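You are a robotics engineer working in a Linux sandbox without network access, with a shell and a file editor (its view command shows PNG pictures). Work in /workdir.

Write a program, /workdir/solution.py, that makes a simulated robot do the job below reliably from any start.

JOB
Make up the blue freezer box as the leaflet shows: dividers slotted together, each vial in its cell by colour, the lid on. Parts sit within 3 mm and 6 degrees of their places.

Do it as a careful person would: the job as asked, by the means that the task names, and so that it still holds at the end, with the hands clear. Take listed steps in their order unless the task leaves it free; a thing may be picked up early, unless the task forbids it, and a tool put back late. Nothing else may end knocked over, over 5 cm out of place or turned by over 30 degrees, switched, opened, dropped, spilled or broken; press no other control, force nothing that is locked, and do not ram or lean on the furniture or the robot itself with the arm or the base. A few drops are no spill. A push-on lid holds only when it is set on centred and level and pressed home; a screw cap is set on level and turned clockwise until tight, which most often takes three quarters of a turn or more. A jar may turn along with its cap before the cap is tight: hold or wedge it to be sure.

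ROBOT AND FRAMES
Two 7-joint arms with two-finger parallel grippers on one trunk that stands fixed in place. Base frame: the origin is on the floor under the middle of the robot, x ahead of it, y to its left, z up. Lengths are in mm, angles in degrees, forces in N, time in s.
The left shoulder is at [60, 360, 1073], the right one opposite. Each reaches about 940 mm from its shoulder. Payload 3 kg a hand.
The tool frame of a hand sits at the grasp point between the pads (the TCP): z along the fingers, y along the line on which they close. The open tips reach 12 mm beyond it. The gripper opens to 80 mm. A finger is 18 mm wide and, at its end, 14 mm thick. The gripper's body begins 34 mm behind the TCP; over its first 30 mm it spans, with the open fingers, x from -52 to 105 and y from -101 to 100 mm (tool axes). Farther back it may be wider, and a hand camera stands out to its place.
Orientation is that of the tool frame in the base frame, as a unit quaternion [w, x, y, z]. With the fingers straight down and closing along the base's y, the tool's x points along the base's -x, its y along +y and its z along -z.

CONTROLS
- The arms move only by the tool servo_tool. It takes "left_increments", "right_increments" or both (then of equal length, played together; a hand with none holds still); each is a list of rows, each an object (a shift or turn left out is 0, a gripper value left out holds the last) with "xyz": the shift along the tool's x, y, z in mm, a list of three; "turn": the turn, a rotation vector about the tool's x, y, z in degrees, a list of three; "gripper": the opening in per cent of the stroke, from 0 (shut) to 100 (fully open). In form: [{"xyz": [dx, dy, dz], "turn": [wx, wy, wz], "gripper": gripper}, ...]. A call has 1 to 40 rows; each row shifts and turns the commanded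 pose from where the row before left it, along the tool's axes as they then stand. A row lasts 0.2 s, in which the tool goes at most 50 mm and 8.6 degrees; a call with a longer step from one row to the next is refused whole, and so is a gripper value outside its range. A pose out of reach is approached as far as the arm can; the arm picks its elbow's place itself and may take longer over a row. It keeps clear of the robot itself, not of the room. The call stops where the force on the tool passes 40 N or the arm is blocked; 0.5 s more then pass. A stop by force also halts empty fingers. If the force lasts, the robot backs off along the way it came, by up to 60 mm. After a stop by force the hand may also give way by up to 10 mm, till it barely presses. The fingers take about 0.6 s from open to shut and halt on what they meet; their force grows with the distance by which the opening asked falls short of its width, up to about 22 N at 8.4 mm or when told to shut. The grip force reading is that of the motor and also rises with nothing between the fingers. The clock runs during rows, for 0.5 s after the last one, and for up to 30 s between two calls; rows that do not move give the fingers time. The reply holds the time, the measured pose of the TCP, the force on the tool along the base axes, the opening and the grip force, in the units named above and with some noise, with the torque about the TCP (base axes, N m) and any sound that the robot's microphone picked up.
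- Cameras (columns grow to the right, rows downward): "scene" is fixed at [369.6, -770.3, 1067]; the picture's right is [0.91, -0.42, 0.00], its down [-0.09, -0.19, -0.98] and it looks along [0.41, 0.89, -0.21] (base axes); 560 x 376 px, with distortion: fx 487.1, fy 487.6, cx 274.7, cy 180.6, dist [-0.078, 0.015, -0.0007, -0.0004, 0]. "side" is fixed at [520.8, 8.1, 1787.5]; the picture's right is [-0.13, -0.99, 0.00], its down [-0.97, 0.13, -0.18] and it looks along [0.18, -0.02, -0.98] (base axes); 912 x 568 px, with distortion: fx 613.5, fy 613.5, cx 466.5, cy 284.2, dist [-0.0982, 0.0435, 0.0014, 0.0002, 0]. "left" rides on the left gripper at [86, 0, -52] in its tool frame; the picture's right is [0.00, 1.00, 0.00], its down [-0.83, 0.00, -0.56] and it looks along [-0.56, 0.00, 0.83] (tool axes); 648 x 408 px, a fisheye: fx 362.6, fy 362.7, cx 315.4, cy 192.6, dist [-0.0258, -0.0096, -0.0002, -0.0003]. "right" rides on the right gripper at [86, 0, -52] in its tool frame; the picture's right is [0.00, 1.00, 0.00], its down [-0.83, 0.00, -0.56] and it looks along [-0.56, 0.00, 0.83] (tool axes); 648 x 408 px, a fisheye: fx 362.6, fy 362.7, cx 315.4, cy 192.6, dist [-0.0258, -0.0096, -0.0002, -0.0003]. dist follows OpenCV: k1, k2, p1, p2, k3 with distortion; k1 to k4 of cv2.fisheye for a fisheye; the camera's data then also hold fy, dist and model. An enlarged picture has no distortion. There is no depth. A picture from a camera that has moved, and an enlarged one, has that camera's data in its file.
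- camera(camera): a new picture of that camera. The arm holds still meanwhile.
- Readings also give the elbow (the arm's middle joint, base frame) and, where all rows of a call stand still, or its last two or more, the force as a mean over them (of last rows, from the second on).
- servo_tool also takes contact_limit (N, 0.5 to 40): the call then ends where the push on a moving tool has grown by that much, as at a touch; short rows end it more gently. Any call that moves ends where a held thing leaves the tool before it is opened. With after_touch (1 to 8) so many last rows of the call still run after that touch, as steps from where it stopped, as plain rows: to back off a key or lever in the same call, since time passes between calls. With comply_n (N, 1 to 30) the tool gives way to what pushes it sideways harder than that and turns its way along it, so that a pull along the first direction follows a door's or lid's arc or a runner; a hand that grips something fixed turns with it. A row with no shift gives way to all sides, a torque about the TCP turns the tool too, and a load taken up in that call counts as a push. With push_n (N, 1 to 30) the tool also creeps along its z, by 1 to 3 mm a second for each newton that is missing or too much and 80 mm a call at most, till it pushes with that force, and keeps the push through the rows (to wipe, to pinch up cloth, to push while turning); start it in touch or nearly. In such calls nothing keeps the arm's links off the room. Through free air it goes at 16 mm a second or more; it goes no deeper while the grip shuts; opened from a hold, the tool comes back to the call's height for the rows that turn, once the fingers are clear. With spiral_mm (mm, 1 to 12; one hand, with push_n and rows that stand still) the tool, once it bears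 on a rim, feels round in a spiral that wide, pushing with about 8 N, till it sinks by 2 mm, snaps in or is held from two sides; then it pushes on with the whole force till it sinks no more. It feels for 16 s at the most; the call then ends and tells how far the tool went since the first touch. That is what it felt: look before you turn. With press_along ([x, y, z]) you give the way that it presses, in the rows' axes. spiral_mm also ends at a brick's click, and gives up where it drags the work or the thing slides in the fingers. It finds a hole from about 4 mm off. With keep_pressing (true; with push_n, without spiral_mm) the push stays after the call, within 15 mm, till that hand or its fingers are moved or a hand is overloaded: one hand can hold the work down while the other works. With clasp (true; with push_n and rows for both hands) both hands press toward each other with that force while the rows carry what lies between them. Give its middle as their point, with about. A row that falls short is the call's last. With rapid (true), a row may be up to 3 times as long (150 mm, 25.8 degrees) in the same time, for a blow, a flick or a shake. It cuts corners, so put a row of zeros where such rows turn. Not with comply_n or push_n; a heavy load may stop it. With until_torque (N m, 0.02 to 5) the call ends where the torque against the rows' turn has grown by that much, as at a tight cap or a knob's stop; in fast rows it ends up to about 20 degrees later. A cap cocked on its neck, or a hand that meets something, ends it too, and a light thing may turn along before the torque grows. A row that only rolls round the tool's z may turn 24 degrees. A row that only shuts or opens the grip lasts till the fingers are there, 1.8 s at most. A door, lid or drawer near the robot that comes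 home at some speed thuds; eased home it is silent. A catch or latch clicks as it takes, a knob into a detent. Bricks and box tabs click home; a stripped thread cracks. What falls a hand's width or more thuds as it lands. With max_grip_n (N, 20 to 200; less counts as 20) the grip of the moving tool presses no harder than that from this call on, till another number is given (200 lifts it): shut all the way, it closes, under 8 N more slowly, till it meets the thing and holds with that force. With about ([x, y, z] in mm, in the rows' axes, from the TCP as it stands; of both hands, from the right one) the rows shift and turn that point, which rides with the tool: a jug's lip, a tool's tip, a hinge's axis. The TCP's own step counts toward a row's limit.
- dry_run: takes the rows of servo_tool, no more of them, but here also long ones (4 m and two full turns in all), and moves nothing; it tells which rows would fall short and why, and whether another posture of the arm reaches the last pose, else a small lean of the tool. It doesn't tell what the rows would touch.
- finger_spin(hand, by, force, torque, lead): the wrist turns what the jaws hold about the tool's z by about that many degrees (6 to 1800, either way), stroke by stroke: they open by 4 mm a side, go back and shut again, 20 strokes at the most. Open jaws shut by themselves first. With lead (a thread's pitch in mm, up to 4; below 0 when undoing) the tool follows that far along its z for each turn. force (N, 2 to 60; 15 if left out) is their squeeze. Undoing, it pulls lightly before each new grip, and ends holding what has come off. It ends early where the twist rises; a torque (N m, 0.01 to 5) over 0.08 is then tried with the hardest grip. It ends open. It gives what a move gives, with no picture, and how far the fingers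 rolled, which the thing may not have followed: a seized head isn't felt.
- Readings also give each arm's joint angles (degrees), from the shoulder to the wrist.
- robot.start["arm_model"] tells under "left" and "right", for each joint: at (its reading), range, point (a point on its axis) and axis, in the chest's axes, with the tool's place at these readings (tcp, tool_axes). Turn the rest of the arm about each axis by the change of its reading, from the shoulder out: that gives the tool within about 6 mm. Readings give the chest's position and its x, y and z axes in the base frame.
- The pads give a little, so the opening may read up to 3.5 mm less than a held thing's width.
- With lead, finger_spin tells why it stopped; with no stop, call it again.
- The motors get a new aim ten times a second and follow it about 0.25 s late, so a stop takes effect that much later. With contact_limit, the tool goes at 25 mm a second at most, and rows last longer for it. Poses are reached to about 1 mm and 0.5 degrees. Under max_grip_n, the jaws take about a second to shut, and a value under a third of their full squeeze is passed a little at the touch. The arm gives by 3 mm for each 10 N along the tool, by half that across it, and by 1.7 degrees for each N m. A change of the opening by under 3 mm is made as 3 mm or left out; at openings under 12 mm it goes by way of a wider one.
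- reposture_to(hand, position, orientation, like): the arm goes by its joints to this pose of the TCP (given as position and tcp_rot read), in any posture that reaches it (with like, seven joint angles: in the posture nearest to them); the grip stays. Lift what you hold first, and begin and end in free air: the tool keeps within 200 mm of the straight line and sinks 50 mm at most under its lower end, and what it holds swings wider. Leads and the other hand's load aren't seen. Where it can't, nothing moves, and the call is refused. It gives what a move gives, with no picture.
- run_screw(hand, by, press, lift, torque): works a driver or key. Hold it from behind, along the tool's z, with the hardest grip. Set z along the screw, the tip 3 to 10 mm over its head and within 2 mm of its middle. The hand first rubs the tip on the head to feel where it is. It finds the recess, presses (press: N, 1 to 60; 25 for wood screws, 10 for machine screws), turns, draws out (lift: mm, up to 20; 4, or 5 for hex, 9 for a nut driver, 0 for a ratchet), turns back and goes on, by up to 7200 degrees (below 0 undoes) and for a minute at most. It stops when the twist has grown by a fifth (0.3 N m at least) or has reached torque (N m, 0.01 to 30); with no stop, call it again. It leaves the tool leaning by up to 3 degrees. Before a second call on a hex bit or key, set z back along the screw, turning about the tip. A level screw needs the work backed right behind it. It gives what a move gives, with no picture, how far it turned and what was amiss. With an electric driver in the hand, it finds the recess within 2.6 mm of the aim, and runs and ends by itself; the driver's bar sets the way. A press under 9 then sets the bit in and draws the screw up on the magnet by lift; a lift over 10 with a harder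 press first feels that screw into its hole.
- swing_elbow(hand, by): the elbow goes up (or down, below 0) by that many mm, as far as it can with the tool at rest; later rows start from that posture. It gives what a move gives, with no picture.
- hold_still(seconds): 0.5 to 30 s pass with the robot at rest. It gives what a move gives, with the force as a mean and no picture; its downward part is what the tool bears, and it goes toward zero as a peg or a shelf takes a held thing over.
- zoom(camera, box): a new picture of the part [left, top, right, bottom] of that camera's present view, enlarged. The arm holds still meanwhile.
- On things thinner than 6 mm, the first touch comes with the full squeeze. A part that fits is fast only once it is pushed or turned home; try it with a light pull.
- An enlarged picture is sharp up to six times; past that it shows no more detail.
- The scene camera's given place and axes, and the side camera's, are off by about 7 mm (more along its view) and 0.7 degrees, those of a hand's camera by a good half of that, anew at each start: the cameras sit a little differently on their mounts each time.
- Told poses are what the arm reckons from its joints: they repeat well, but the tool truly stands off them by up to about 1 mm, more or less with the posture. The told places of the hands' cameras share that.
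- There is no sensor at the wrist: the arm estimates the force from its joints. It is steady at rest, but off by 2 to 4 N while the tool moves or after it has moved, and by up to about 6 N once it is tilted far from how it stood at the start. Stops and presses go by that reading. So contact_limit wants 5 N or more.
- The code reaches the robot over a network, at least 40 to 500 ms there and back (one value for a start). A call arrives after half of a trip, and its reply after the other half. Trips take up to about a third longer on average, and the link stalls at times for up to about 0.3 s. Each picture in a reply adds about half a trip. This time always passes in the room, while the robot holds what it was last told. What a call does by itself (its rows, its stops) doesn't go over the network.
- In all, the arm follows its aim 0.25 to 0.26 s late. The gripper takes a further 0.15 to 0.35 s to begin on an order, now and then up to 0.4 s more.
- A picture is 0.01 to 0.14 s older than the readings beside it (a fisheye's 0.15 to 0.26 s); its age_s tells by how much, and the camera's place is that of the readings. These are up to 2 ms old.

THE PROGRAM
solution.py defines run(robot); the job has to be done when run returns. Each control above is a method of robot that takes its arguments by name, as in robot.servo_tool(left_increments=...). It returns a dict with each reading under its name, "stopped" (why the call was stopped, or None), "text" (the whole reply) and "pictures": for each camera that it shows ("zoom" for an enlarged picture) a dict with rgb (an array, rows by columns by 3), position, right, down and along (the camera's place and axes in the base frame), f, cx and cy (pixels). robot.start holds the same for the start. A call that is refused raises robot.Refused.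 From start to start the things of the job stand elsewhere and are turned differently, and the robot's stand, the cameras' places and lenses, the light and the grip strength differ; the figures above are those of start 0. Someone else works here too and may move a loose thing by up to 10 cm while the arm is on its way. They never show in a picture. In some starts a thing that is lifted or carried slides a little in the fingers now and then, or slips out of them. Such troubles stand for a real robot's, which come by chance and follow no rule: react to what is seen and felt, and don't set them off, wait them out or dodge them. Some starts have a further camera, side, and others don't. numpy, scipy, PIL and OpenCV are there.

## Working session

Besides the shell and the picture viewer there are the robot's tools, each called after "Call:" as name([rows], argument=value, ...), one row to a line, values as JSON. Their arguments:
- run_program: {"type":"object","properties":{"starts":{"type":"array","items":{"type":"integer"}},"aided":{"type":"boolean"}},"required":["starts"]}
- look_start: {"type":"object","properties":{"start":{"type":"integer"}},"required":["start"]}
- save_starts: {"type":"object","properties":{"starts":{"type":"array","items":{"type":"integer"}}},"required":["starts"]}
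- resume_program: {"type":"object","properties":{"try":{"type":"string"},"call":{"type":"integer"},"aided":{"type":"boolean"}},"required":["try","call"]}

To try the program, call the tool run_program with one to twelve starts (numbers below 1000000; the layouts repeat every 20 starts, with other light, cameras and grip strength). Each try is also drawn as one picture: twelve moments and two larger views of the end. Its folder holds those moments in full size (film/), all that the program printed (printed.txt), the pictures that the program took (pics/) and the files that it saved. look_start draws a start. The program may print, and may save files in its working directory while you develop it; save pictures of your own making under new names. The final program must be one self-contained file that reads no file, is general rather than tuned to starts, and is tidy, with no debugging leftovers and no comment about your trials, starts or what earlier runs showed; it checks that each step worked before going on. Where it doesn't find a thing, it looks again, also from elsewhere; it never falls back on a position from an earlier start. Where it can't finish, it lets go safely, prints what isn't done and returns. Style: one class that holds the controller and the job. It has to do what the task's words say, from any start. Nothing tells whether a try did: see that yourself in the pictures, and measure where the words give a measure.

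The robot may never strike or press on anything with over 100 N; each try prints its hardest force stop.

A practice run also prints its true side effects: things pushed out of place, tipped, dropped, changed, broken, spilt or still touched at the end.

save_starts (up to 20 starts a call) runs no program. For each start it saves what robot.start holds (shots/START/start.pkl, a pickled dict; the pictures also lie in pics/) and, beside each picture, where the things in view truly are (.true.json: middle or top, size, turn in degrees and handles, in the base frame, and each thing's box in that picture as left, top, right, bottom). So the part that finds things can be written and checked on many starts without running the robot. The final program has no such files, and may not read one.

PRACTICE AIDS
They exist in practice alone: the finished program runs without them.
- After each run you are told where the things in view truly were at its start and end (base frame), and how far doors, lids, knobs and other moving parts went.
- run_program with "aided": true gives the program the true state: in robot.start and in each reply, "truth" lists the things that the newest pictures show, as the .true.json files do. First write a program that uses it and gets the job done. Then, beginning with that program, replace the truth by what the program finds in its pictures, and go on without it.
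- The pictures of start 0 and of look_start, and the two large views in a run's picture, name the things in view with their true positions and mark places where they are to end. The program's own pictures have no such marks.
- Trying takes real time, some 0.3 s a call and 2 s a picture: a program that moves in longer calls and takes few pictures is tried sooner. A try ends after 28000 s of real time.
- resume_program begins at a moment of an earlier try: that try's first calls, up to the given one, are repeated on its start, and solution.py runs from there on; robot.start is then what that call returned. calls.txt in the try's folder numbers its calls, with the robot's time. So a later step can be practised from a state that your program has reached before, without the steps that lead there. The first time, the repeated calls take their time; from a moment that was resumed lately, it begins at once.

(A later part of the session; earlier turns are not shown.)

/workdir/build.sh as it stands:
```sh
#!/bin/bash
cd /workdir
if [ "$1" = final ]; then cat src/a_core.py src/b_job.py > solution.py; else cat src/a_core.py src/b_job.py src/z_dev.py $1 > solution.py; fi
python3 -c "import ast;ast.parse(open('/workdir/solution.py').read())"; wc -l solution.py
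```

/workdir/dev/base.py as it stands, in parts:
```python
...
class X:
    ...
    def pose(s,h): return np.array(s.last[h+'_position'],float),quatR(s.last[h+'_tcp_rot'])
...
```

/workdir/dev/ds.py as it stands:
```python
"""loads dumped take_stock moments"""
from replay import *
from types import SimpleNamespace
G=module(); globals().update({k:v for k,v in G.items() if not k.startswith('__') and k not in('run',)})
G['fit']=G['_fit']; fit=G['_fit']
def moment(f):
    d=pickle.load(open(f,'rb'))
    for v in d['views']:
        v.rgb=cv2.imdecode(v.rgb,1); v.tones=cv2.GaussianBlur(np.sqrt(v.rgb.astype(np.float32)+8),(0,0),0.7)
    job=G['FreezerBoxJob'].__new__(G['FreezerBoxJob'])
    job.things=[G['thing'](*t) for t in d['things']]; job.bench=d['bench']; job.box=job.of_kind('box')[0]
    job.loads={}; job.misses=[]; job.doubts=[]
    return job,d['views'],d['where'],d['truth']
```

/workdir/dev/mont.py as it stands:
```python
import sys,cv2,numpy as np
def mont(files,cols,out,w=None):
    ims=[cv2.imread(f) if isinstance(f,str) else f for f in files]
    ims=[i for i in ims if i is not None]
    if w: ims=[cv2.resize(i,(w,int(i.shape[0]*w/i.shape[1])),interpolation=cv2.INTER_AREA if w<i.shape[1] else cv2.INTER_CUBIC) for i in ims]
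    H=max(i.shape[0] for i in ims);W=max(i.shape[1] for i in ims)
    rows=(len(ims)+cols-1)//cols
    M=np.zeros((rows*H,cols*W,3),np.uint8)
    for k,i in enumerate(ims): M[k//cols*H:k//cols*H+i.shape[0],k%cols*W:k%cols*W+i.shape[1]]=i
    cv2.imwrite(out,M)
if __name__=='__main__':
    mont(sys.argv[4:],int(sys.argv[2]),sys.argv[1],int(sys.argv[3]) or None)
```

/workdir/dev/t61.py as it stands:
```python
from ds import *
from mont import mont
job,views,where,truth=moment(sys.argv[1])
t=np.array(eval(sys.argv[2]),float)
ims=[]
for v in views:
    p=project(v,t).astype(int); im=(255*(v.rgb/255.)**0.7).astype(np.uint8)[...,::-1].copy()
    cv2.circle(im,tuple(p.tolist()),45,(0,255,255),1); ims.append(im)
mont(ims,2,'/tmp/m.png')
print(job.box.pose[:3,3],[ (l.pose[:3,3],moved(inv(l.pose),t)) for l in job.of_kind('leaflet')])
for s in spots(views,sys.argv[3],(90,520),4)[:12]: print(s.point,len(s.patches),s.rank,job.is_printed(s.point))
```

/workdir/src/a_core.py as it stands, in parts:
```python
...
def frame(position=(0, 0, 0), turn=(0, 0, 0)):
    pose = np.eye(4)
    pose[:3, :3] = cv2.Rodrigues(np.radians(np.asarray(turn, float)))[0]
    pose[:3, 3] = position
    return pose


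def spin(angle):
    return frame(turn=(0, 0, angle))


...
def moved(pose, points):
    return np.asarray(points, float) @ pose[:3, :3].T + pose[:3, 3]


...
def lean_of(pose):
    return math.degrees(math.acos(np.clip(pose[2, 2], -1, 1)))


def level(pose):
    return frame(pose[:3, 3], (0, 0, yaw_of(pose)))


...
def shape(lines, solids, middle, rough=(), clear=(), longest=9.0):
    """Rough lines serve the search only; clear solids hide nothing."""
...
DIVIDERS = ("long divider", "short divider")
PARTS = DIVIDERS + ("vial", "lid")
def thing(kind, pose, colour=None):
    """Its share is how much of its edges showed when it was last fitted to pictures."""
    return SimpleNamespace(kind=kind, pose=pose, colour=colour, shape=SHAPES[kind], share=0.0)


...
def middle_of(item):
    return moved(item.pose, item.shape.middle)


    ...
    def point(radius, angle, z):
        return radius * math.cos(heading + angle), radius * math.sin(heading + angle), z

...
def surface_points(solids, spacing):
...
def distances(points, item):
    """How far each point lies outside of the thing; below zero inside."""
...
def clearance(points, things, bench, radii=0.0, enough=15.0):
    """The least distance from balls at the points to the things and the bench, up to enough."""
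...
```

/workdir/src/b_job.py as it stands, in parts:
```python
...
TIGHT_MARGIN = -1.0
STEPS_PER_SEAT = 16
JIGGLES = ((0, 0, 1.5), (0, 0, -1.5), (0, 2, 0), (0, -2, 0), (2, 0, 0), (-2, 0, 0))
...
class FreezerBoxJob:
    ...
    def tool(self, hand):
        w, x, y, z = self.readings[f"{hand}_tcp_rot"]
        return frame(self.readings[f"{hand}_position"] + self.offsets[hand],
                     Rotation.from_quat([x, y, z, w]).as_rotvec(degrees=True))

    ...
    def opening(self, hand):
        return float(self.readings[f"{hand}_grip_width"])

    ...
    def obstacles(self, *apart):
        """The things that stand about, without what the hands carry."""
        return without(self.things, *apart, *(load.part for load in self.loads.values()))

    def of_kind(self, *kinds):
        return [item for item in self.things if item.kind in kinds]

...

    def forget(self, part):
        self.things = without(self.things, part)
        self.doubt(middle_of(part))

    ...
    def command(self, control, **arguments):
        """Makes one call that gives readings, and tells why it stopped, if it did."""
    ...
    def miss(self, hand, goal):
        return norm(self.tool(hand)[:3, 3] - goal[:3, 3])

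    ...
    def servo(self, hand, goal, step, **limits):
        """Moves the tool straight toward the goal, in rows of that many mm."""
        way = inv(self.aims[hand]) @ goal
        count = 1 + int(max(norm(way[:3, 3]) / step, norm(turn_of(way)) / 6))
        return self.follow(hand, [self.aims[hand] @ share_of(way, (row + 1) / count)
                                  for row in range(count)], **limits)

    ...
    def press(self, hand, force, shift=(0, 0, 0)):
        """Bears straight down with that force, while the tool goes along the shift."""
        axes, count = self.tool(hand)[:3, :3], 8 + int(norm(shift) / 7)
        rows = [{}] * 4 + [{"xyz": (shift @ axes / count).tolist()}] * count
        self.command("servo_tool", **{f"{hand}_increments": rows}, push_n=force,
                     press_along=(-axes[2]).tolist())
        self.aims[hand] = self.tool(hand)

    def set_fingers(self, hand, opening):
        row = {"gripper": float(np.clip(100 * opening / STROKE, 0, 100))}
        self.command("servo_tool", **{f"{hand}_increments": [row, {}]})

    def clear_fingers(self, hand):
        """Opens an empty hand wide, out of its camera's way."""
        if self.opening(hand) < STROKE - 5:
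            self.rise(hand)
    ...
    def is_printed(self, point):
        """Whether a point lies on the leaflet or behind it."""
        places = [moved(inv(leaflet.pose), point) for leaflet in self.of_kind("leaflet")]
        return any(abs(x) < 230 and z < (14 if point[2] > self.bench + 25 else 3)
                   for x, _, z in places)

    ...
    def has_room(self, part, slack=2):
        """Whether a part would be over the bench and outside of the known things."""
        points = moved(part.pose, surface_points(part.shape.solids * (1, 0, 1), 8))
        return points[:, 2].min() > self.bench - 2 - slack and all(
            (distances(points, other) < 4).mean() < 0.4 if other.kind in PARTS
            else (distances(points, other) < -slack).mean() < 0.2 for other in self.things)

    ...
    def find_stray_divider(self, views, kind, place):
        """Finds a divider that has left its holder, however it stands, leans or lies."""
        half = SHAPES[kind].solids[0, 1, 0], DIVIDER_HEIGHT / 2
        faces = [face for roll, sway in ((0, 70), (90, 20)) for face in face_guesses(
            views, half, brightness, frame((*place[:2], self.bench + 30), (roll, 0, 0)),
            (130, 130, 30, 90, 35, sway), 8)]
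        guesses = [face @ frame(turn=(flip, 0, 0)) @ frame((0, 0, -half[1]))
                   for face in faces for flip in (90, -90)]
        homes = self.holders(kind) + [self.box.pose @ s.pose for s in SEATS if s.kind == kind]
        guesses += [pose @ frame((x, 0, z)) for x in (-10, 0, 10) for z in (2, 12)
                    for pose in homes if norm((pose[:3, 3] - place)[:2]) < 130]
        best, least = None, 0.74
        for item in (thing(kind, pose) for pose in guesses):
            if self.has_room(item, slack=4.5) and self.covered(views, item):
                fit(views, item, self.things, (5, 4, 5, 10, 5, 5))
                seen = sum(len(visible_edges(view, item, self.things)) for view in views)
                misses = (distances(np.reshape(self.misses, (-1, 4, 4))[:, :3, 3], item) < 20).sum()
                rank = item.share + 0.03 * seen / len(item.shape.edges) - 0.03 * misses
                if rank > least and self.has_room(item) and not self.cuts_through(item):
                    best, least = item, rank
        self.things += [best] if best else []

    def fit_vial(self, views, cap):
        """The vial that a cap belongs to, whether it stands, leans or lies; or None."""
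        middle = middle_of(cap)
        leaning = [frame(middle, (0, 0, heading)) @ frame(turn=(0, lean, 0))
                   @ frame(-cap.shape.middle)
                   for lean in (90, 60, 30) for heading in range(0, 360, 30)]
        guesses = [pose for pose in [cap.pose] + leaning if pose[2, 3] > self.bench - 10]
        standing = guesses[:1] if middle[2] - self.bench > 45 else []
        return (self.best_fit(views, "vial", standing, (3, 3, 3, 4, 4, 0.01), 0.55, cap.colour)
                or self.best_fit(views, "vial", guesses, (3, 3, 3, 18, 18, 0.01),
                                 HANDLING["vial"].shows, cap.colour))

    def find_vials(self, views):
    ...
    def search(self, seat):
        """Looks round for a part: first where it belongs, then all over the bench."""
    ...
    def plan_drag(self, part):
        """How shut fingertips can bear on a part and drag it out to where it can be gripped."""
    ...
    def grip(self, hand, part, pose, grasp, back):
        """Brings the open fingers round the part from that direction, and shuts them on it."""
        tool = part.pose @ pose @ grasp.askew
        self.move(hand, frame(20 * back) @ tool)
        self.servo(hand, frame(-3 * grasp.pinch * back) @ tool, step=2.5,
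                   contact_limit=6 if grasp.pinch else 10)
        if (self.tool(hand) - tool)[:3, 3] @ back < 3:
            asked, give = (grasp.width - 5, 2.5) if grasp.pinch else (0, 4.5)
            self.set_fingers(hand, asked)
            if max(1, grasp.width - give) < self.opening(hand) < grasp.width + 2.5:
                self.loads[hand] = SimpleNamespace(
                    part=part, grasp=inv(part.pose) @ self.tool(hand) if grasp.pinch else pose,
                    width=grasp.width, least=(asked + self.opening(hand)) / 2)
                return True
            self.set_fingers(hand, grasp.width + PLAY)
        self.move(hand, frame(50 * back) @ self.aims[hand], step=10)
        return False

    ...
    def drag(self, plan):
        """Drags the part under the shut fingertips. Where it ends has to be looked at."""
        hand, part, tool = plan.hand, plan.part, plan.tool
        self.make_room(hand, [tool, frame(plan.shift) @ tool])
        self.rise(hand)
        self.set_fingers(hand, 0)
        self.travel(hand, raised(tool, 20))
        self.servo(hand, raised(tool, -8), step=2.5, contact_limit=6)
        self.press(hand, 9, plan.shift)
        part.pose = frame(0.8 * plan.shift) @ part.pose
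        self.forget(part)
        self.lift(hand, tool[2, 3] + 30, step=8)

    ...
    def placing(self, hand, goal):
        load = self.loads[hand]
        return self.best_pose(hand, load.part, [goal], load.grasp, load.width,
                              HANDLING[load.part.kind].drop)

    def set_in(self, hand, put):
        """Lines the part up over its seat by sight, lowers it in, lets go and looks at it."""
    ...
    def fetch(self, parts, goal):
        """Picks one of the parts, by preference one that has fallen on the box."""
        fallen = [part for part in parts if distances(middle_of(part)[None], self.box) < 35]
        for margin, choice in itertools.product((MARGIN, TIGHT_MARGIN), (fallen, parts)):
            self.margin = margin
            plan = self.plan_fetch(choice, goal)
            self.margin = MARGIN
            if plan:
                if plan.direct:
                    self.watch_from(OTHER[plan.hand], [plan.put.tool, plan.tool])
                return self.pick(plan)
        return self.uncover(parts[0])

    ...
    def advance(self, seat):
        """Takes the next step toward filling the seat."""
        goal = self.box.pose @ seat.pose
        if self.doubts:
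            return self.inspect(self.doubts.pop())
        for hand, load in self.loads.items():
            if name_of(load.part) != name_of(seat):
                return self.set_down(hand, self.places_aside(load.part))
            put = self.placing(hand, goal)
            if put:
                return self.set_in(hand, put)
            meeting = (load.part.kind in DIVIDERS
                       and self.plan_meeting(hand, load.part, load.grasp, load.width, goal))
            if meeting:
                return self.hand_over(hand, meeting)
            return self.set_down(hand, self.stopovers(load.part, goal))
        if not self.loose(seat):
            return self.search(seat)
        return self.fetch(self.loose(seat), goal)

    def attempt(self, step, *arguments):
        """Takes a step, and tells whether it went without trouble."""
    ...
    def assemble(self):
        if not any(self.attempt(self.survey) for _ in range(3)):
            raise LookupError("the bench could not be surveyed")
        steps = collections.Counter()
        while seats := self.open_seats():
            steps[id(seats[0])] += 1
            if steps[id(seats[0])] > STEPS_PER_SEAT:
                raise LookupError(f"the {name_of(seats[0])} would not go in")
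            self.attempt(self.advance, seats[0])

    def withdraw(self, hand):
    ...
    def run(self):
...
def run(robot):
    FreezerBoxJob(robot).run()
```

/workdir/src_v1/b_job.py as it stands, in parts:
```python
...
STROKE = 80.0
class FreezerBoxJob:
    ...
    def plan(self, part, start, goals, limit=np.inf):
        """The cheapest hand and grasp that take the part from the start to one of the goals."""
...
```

View /tmp/m.png

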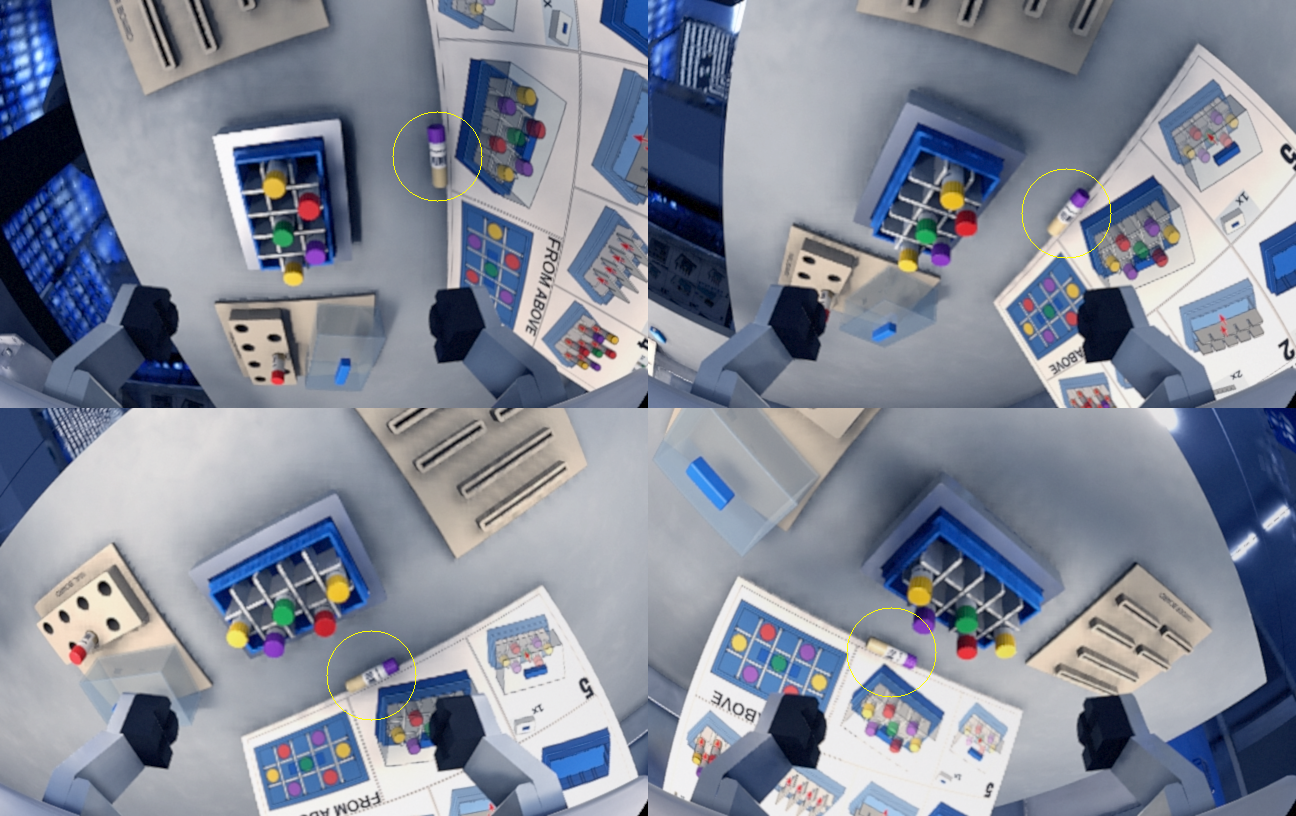

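```bash
cd /workdir/dev; grep "\[707\] fit fit_vial" ../runs/032_start312/log.txt | sort -t= -k3 -r | cut -c1-150 | head -6; python3 t61.py ../runs/032_start312/stock707.pkl "(726,37,748)" purple | head -3
```

```text
   [707] fit fit_vial purple vial n=4 q=0.83 at [718.87 115.52 753.26] yaw 92.6 lean 93.8 d [ 4.96  0.88 -0.17] [-5.67  3.81  0.02]
   [707] fit fit_vial purple vial n=4 q=0.75 at [729.18 114.78 748.06] yaw -106.4 lean 88.4 d [5.   1.37 0.08] [-25.18  -1.63   0.03]
   [707] fit fit_vial purple vial n=4 q=0.71 at [726.74   5.92 748.2 ] yaw 91.3 lean 87.7 d [ 4.19 -0.79  0.07] [-2.65 -2.27  0.  ]
   [707] fit fit_vial purple vial n=4 q=0.67 at [725.46   4.65 754.42] yaw -103.3 lean 95.2 d [ 5.12 -1.67 -0.56] [-30.84   5.4   -0.12]
   [707] fit fit_vial purple vial n=4 q=0.66 at [713.88 115.12 756.13] yaw 109.9 lean 96.2 d [ 4.38  1.01 -0.2 ] [19.05  6.3   0.06]
   [707] fit fit_vial purple vial n=4 q=0.65 at [727.05   6.76 749.08] yaw 107.6 lean 85.2 d [0.85 0.5  1.02] [25.15 -5.    0.02]
[767.25 148.38 763.44] [(array([977.4 , 118.61, 881.78]), array([  28.29, -248.58,  158.65]))]
[789.28 127.42 819.25] 4 3.7085466970775327 False
[789.28 127.42 819.25] 4 3.7085466970775327 False
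```

View /tmp/m.png

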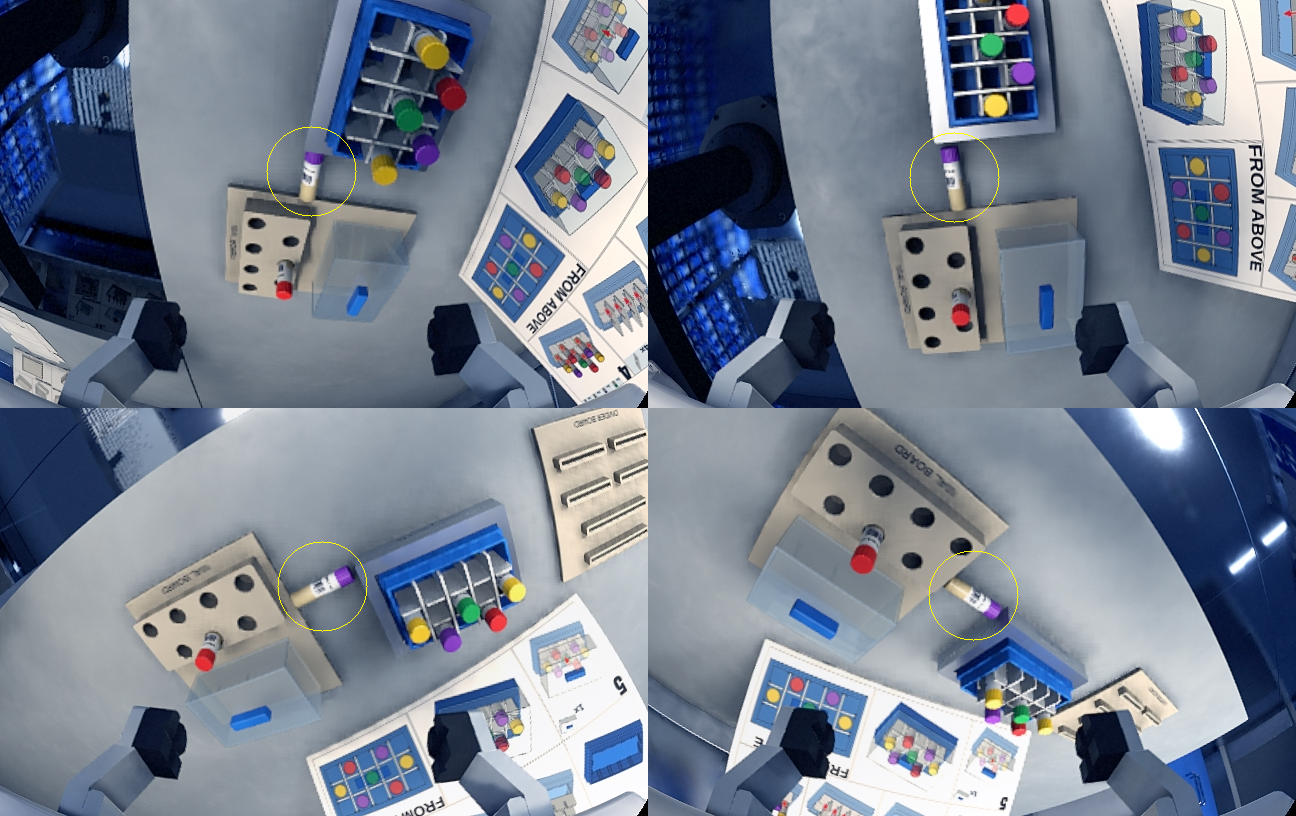

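```bash
cd /workdir && cp src/b_job.py /tmp/b_before_tail.py && python3 - <<'E'
p='src/b_job.py'; s=open(p).read()
def rep(a,b):
    global s
    assert s.count(a)==1,(s.count(a),a)
    s=s.replace(a,b)
rep("STEPS_PER_SEAT = 16","STEPS_PER_SEAT = 30")
rep('''        row = {"gripper": float(np.clip(100 * opening / STROKE, 0, 100))}
        self.command("servo_tool", **{f"{hand}_increments": [row, {}]})
''','''        row = {"gripper": float(np.clip(100 * opening / STROKE, 0, 100))}
        for _ in range(2):
            if not self.command("servo_tool", **{f"{hand}_increments": [row, {}]}):
                break
            self.aims[hand] = self.tool(hand)
''')
rep('''        return any(abs(x) < 230 and z < (14 if point[2] > self.bench + 25 else 3)
''','''        return any(abs(x) < 230 and z < (14 if point[2] > self.bench + 20 else -12)
''')
rep('''    def forget(self, part):''','''    def misses_at(self, part):
        """How often the fingers have come away empty from about where the part is."""
        return sum(distances(miss[None, :3, 3], part)[0] < 20 for miss in self.misses)

    def forget(self, part):''')
rep('''                misses = (distances(np.reshape(self.misses, (-1, 4, 4))[:, :3, 3], item) < 20).sum()
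                rank = item.share + 0.03 * seen / len(item.shape.edges) - 0.03 * misses
''','''                rank = item.share + 0.03 * (seen / len(item.shape.edges)
                                            - min(self.misses_at(item), 2))
''')
rep('''                   for lean in (90, 60, 30) for heading in range(0, 360, 30)]
        guesses = [pose for pose in [cap.pose] + leaning if pose[2, 3] > self.bench - 10]
        standing = guesses[:1] if middle[2] - self.bench > 45 else []
''','''                   for lean in (90, 70, 50, 25) for heading in range(0, 360, 30)]
        standing = [cap.pose] if middle[2] - self.bench > 45 else []
        guesses = standing + [pose for pose in leaning if self.has_room(thing("vial", pose), 6)]
''')
rep('''        self.servo(hand, frame(-3 * grasp.pinch * back) @ tool, step=2.5,
                   contact_limit=6 if grasp.pinch else 10)
        if (self.tool(hand) - tool)[:3, 3] @ back < 3:
''','''        if not grasp.pinch:
            self.servo(hand, tool, step=2.5, contact_limit=10)
        elif (self.servo(hand, frame(-3 * back) @ tool, step=2.5, contact_limit=6)
              and self.miss(hand, tool) < 8):
            # The hand gives way after a touch, but the tips have to be down beside the divider.
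            self.servo(hand, frame(-back) @ tool, step=2.5)
        if (self.tool(hand) - tool)[:3, 3] @ back < 3 + grasp.pinch:
''')
rep('''                    width=grasp.width, least=(asked + self.opening(hand)) / 2)''','''                    width=grasp.width, least=(asked + self.opening(hand)) / 2, troubles=0)''')
rep('''        self.press(hand, 9, plan.shift)
''','''        self.misses.append(tool)
        self.press(hand, 9, plan.shift)
''')
rep('''        """Picks one of the parts, by preference one that has fallen on the box."""
''','''        """Picks one of the parts, by preference one that has fallen on the box.

        A part that the fingers have missed twice is first dragged into the open, if it can be.
        """
        for part in parts:
            if self.misses_at(part) % 3 == 2 and (plan := self.plan_drag(part)):
                return self.drag(plan)
''')
rep('''            put = self.placing(hand, goal)
            if put:
                return self.set_in(hand, put)
            meeting = (load.part.kind in DIVIDERS
''','''            put = load.troubles < 3 and self.placing(hand, goal)
            if put:
                return self.set_in(hand, put)
            meeting = (load.troubles < 3 and load.part.kind in DIVIDERS
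''')
rep('''            self.attempt(self.advance, seats[0])
''','''            if not self.attempt(self.advance, seats[0]):
                for load in self.loads.values():
                    load.troubles += 1
''')
open(p,'w').write(s)
E
cat > dev/t62.py <<'E'
from ds import *
import time
for f in sys.argv[1:]:
    job,views,where,truth=moment(f)
    t0=time.time()
    job.find_vials(views)
    print(f,round(time.time()-t0),'s')
    for t in truth:
        if 'vial' in t['name'] and 'board' not in t['name'] and t.get('tilt',0)>10:
            best=min(job.of_kind('vial'),key=lambda p:norm(moved(p.pose,(0,0,31))-t['centre']))
            print('  ',t['name'],t['centre'],t['tilt'],'->',best.colour,moved(best.pose,(0,0,31)),round(lean_of(best.pose)),round(best.share,2))
E
cd dev; python3 t62.py ../runs/032_start312/stock707.pkl ../runs/032_start314/stock690.pkl; grep -l "INJECT vial" ../runs/*/log.txt | wc -l
```

```text
../runs/032_start312/stock707.pkl 2 s
   purple vial [726.0, 37.0, 748.0] 89 -> purple [721.93  84.74 751.2 ] 94 0.83
../runs/032_start314/stock690.pkl 2 s
   purple vial [866.0, 23.0, 748.0] 89 -> purple [866.84  23.81 748.29] 92 0.81
18
```

```bash
cd /workdir && sed -i 's/self.has_room(thing("vial", pose), 6)/self.has_room(thing("vial", pose), 4)/' src/b_job.py && cd dev && cat > t63.py <<'E'
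import glob,re
out=[]
for f in sorted(glob.glob('../runs/*/log.txt')):
    L=open(f).read()
    for m in re.finditer(r'Trying again: the \w+ vial slipped',L):
        n=re.search(r'\[(\d+)\] fit (fit_vial|find_box|follow_box|take_stock)',L[m.end():])
        if n and glob.glob(f[:-7]+f'stock{n[1]}.pkl'): out.append(f[:-7]+f'stock{n[1]}.pkl')
print(' '.join(out))
E
python3 t62.py $(python3 t63.py) 2>&1 | paste -sd' ' | sed 's/\.\.\/runs\//\n/g' | cut -c1-170
```

```text
016_start44/stock730.pkl 0 s 
016_start46/stock416.pkl 0 s    red vial [643.0, -119.0, 753.0] 99 -> red [ 641.46 -119.68  753.33] 99 0.0    yellow vial [524.0, -251.0, 748.0] 89 -> yellow [ 521.47 -25
016_start46/stock472.pkl 2 s    red vial [641.0, -120.0, 753.0] 99 -> red [ 642.   -118.51  752.87] 99 0.0    green vial [668.0, -102.0, 748.0] 89 -> green [ 667.31 -101.
016_start47/stock360.pkl 2 s    green vial [900.0, -183.0, 748.0] 89 -> green [ 901.3  -184.56  749.82] 89 0.79 
019_start63/stock595.pkl 2 s    green vial [629.0, -456.0, 748.0] 89 -> green [ 626.7  -456.06  749.21] 90 0.67 
025_start100/stock654.pkl 1 s 
025_start101/stock564.pkl 2 s    red vial [632.0, -52.0, 748.0] 89 -> red [632.63 -53.29 749.93] 93 0.72 
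025_start102/stock448.pkl 4 s    green vial [602.0, -228.0, 755.0] 76 -> green [ 601.27 -226.93  754.29] 76 0.78 
025_start102/stock625.pkl 2 s    red vial [552.0, 52.0, 748.0] 89 -> red [550.67  52.15 748.5 ] 90 0.79 
025_start106/stock537.pkl 0 s    red vial [555.0, 1.0, 748.0] 89 -> red [554.61  -0.19 748.61] 90 0.0    yellow vial [524.0, -251.0, 748.0] 89 -> yellow [ 521.64 -251.03 
025_start112/stock482.pkl 2 s    green vial [816.0, 31.0, 748.0] 89 -> green [816.9   31.54 747.43] 89 0.79 
025_start118/stock392.pkl 0 s 
025_start118/stock485.pkl 2 s    green vial [665.0, -215.0, 748.0] 89 -> green [ 663.44 -214.87  750.46] 95 0.75 
025_start118/stock549.pkl 2 s    yellow vial [803.0, -80.0, 754.0] 100 -> yellow [802.46 -80.92 754.5 ] 97 0.73 
032_start300/stock540.pkl 0 s 
032_start300/stock568.pkl 1 s    green vial [760.0, -236.0, 758.0] 89 -> green [ 759.76 -236.44  757.05] 89 0.75 
032_start300/stock665.pkl 0 s 
032_start300/stock725.pkl 3 s    yellow vial [731.0, -259.0, 778.0] 88 -> yellow [ 729.25 -258.82  778.33] 88 0.69 
032_start300/stock823.pkl 3 s    purple vial [773.0, -144.0, 758.0] 88 -> purple [ 773.14 -143.62  757.48] 87 0.74 
032_start300/stock907.pkl 3 s    red vial [750.0, -121.0, 755.0] 77 -> red [ 750.44 -121.45  754.45] 77 0.72 
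032_start302/stock563.pkl 0 s 
032_start305/stock659.pkl 2 s    red vial [556.0, 100.0, 748.0] 89 -> red [556.51  99.56 748.2 ] 90 0.0    yellow vial [617.0, -9.0, 748.0] 89 -> yellow [615.21  -9.39 74
032_start307/stock377.pkl 2 s    red vial [810.0, 102.0, 758.0] 90 -> red [810.82 101.41 757.2 ] 91 0.76 
032_start307/stock555.pkl 0 s    red vial [810.0, 102.0, 758.0] 90 -> red [810.82 101.41 757.2 ] 91 0.0 
032_start307/stock612.pkl 2 s    red vial [775.0, 63.0, 748.0] 89 -> red [774.59  62.95 748.09] 90 0.8 
032_start307/stock656.pkl 2 s    red vial [661.0, 17.0, 748.0] 89 -> red [659.65  15.81 748.05] 90 0.73 
032_start312/stock627.pkl 2 s    yellow vial [708.0, 20.0, 748.0] 89 -> yellow [706.84  18.5  749.4 ] 89 0.76 
032_start312/stock707.pkl 2 s    purple vial [726.0, 37.0, 748.0] 89 -> purple [725.31  36.86 749.42] 88 0.71 
032_start313/stock513.pkl 2 s    green vial [513.0, -259.0, 748.0] 89 -> green [ 513.33 -258.58  751.45] 97 0.74 
032_start314/stock527.pkl 2 s    green vial [653.0, -345.0, 748.0] 89 -> green [ 652.34 -346.02  747.33] 89 0.0    purple vial [846.0, -57.0, 748.0] 89 -> purple [845.83 
032_start314/stock702.pkl 2 s    purple vial [866.0, 23.0, 748.0] 89 -> purple [866.44  24.16 748.47] 93 0.83 
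032_start315/stock435.pkl 0 s 
032_start315/stock652.pkl 4 s    red vial [623.0, -184.0, 778.0] 89 -> red [ 622.73 -184.25  778.03] 89 0.76 
032_start318/stock538.pkl 2 s    red vial [758.0, -47.0, 748.0] 89 -> red [757.11 -48.16 748.66] 90 0.7 
032_start318/stock699.pkl 4 s    red vial [758.0, -47.0, 748.0] 89 -> red [757.1  -48.18 748.67] 90 0.0    yellow vial [822.0, 17.0, 810.0] 88 -> yellow [821.76  16.26 81
032_start318/stock775.pkl 0 s    red vial [758.0, -47.0, 748.0] 89 -> red [756.9  -48.5  748.21] 90 0.0
```

```bash
cd /workdir && sed -n 1,40p dev/t59.py | cut -c1-200
```

```text
from sc import *
def flatten(job,v):
    if v.kind=='vial' or abs(v.pose[2,2])<0.15 and v.pose[2,3]<745: return
    c=moved(v.pose,(0,0,20)); y=yaw_of(v.pose)
    for z in (741.3,751.3):
        p=frame((*c[:2],z),(0,0,y))@frame(turn=(90,0,0))@frame((0,0,-20))
        if clearance(moved(p,surface_points(v.shape.solids*(1,0,1),5)),job.obstacles(v),-1e9)>0.5: v.pose=p; return
def story(job,v,seat,tag,ims):
    out=[]; t=time.time()
    for k in range(4):
        if can_pick(job,v): out.append('PICK'); break
        lid=job.loose(SEATS[-1])
        if lid and distances(middle_of(v)[None],lid[0])<100:
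            lid=lid[0]; p=job.plan_move(lid,lid.pose,job.places_aside(lid),0)
            if p: lid.pose=p.put.tool@inv(p.grasp.pose); out.append('LID'); continue
            out.append('nolidplan')
        p=job.plan_drag(v)
        if not p: out.append('NODRAG'); break
        out.append(f'{p.hand[0]}{lean_of(p.tool@FINGERS_DOWN):.0f}:{p.shift[:2].round().astype(int).tolist()}')
        if k==0: first=draw(job,[v],tag,hand=p.tool,size=400)
        v.pose=frame(p.shift)@v.pose; flatten(job,v)
    if out!=['PICK']:
        print(tag,*out,f'{time.time()-t:.0f}s',flush=True)
        if out[-1]!='PICK': ims.append(draw(job,[v],tag+' '+' '.join(out),size=400))
ims=[]
if sys.argv[1]=='runs':
    for r in (104,107,115,110,105,101,112,118):
        job=ended(f'025_start{r}'); seat=job.open_seats()[0]; story(job,job.loose(seat)[0],seat,str(r),ims)
else:
    for seed in range(int(sys.argv[2]),int(sys.argv[3])):
        s,job,v,seat=globals()[sys.argv[1]](seed); story(job,v,seat,f'{seed}/{s}',ims)
if ims: mont(ims,4,f'/tmp/m_{sys.argv[1]}.png')
```

```bash
cd /workdir && cat dev/sc.py | cut -c1-220 | head -50
```

```text
"""scenario generators for dropped parts"""
from st import *
def staged(rng,k,keep):
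    """a world with the first k seats filled"""
    s=int(rng.integers(20)); job=world(s)
    while len(job.of_kind(*PARTS))<14 or len(job.of_kind('vial board','divider board'))<2: s=int(rng.integers(20)); job=world(s)
    for seat in SEATS[:k]: job.loose(seat)[0].pose=job.box.pose@seat.pose
    v=job.loose(SEATS[k])[0]
    for o in without(job.obstacles(*job.seated()),v):
        if o.kind=='vial' and lean_of(o.pose)>45: job.things=without(job.things,o)
    for o in without(job.loose(SEATS[k]),v):
        later=[x for x in job.open_seats()[1:] if name_of(x)==name_of(o)]
        o.pose=job.box.pose@later[0].pose
    return s,job,v,SEATS[k]
def channel_vial(seed):
    rng=np.random.default_rng(seed); s,job,v,seat=staged(rng,int(rng.integers(6,13)),0)
    for _ in range(9999):
        c=job.box.pose[:2,3]+(rng.uniform(-90,90),rng.uniform(-170,-60)); h=rng.uniform(-180,180)
        p=frame((*c,748),(0,0,h))@frame(turn=(0,90,0))@frame((0,0,-31))
        r=clearance(moved(p,[(0,0,k) for k in range(6,57,5)]),job.obstacles(v),-1e9,8)
        if r>0 and (r<1.5 or seed%2): break
    v.pose=p; return s,job,v,seat
def alley_divider(seed):
    rng=np.random.default_rng(seed); s,job,v,seat=staged(rng,int(rng.integers(0,2)),0)
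    board=job.of_kind('divider board')[0]
    for _ in range(9999):
        lean=rng.uniform(18,60); side=rng.choice([-1,1]); y=rng.uniform(-5,75); x=rng.normal(15,30)
        p=board.pose@frame((x,y,11.2),(0,0,rng.normal(0,5)))@frame(turn=(side*(90-lean),0,0))
        if rng.random()<.5: p=p@frame((0,0,40),(0,180,0))
        P=moved(p,surface_points(v.shape.solids*(1,0,1),3)); up=P[P[:,2]>756]
        if clearance(P,job.obstacles(v),-1e9)>0.9 and clearance(up,job.obstacles(v),-1e9)<1.8: break
    v.pose=p; return s,job,v,seat
def flat_divider(seed,kind=None):
    rng=np.random.default_rng(seed); s,job,v,seat=staged(rng,int(rng.integers(0,6)) if kind is None else kind,0)
    start=v.pose[:2,3].copy()
    for _ in range(9999):
        c=start+rng.uniform(0,1)*(job.box.pose[:2,3]-start)+rng.normal(0,60,2)
        if c[0]<BOX[s][0]-185: continue
        p=frame((*c,741.3),(0,0,rng.uniform(-180,180)))@frame(turn=(rng.choice([90,-90]),0,0))@frame((0,0,-20))
        if clearance(moved(p,surface_points(v.shape.solids*(1,0,1),8)),job.obstacles(v),-1e9,8)>1: break
    v.pose=p; return s,job,v,seat
def flat_long(seed): return flat_divider(seed,seed%2)
def solve(job,v,seat):
    goal=job.box.pose@seat.pose
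    for m in (MARGIN,TIGHT_MARGIN):
        job.margin=m; p=job.plan_fetch([v],goal); job.margin=MARGIN
        if p: return ('' if p.direct else 'RELAY ')+desc(p)+(' TIGHT' if m<0 else '')
    return 'NONE'
def can_pick(job,v):
    job.margin=TIGHT_MARGIN
```

```bash
cd /workdir && cat > dev/moved.py <<'E'


def _main(job):
    seed = int(job.robot.start["pictures"]["scene"]["rgb"].sum()) % 100000
    rng = np.random.default_rng(seed)
    inner, state = job.advance, SimpleNamespace(count=0)
    moments = set(rng.choice(28, 4, replace=False).tolist())

    def corrupt(seat):
        names = ["box", "divider board" if seat.kind in DIVIDERS else "vial board"] + ["lid"] * (seat.kind not in DIVIDERS)
        kind = names[rng.integers(len(names))] if not job.loads else "box"
        if not job.of_kind(kind) or any(l.part.kind == kind for l in job.loads.values()):
            return
        base = job.of_kind(kind)[0]
        group = [base] + [p for p in job.obstacles(base) if p.kind in PARTS and kind != "lid"
                          and (np.abs(moved(inv(base.pose), middle_of(p))[:2]) < base.shape.corners.max(0)[:2]).all()]
        rest = job.obstacles(*group) if kind != "lid" else job.obstacles(base, *job.of_kind("vial board"))
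        for _ in range(300):
            a, d = rng.uniform(0, 6.28), rng.uniform(15, 100)
            c = level(base.pose)
            step = frame((d * math.cos(a), d * math.sin(a), 0)) @ c @ spin(rng.uniform(-20, 20)) @ inv(c)
            points = moved(step @ base.pose, surface_points(base.shape.solids, 12))
            if points[:, 0].min() > job.box.pose[0, 3] - 215 and clearance(points, rest, -np.inf) > 5 and (step @ base.pose)[0, 3] < 830:
                for item in group:
                    item.pose = step @ item.pose
                print(f"MOVED {kind} by {d:.0f}", (step @ c - c)[:2, 3].round(), "holding" if job.loads else "")
                return

    def advance(seat):
        if state.count in moments and not job.doubts:
            corrupt(seat)
        state.count += 1
        return inner(seat)

    job.advance = advance
    job.run()
E
./build.sh dev/moved.py
```

```text
2148 solution.py
```

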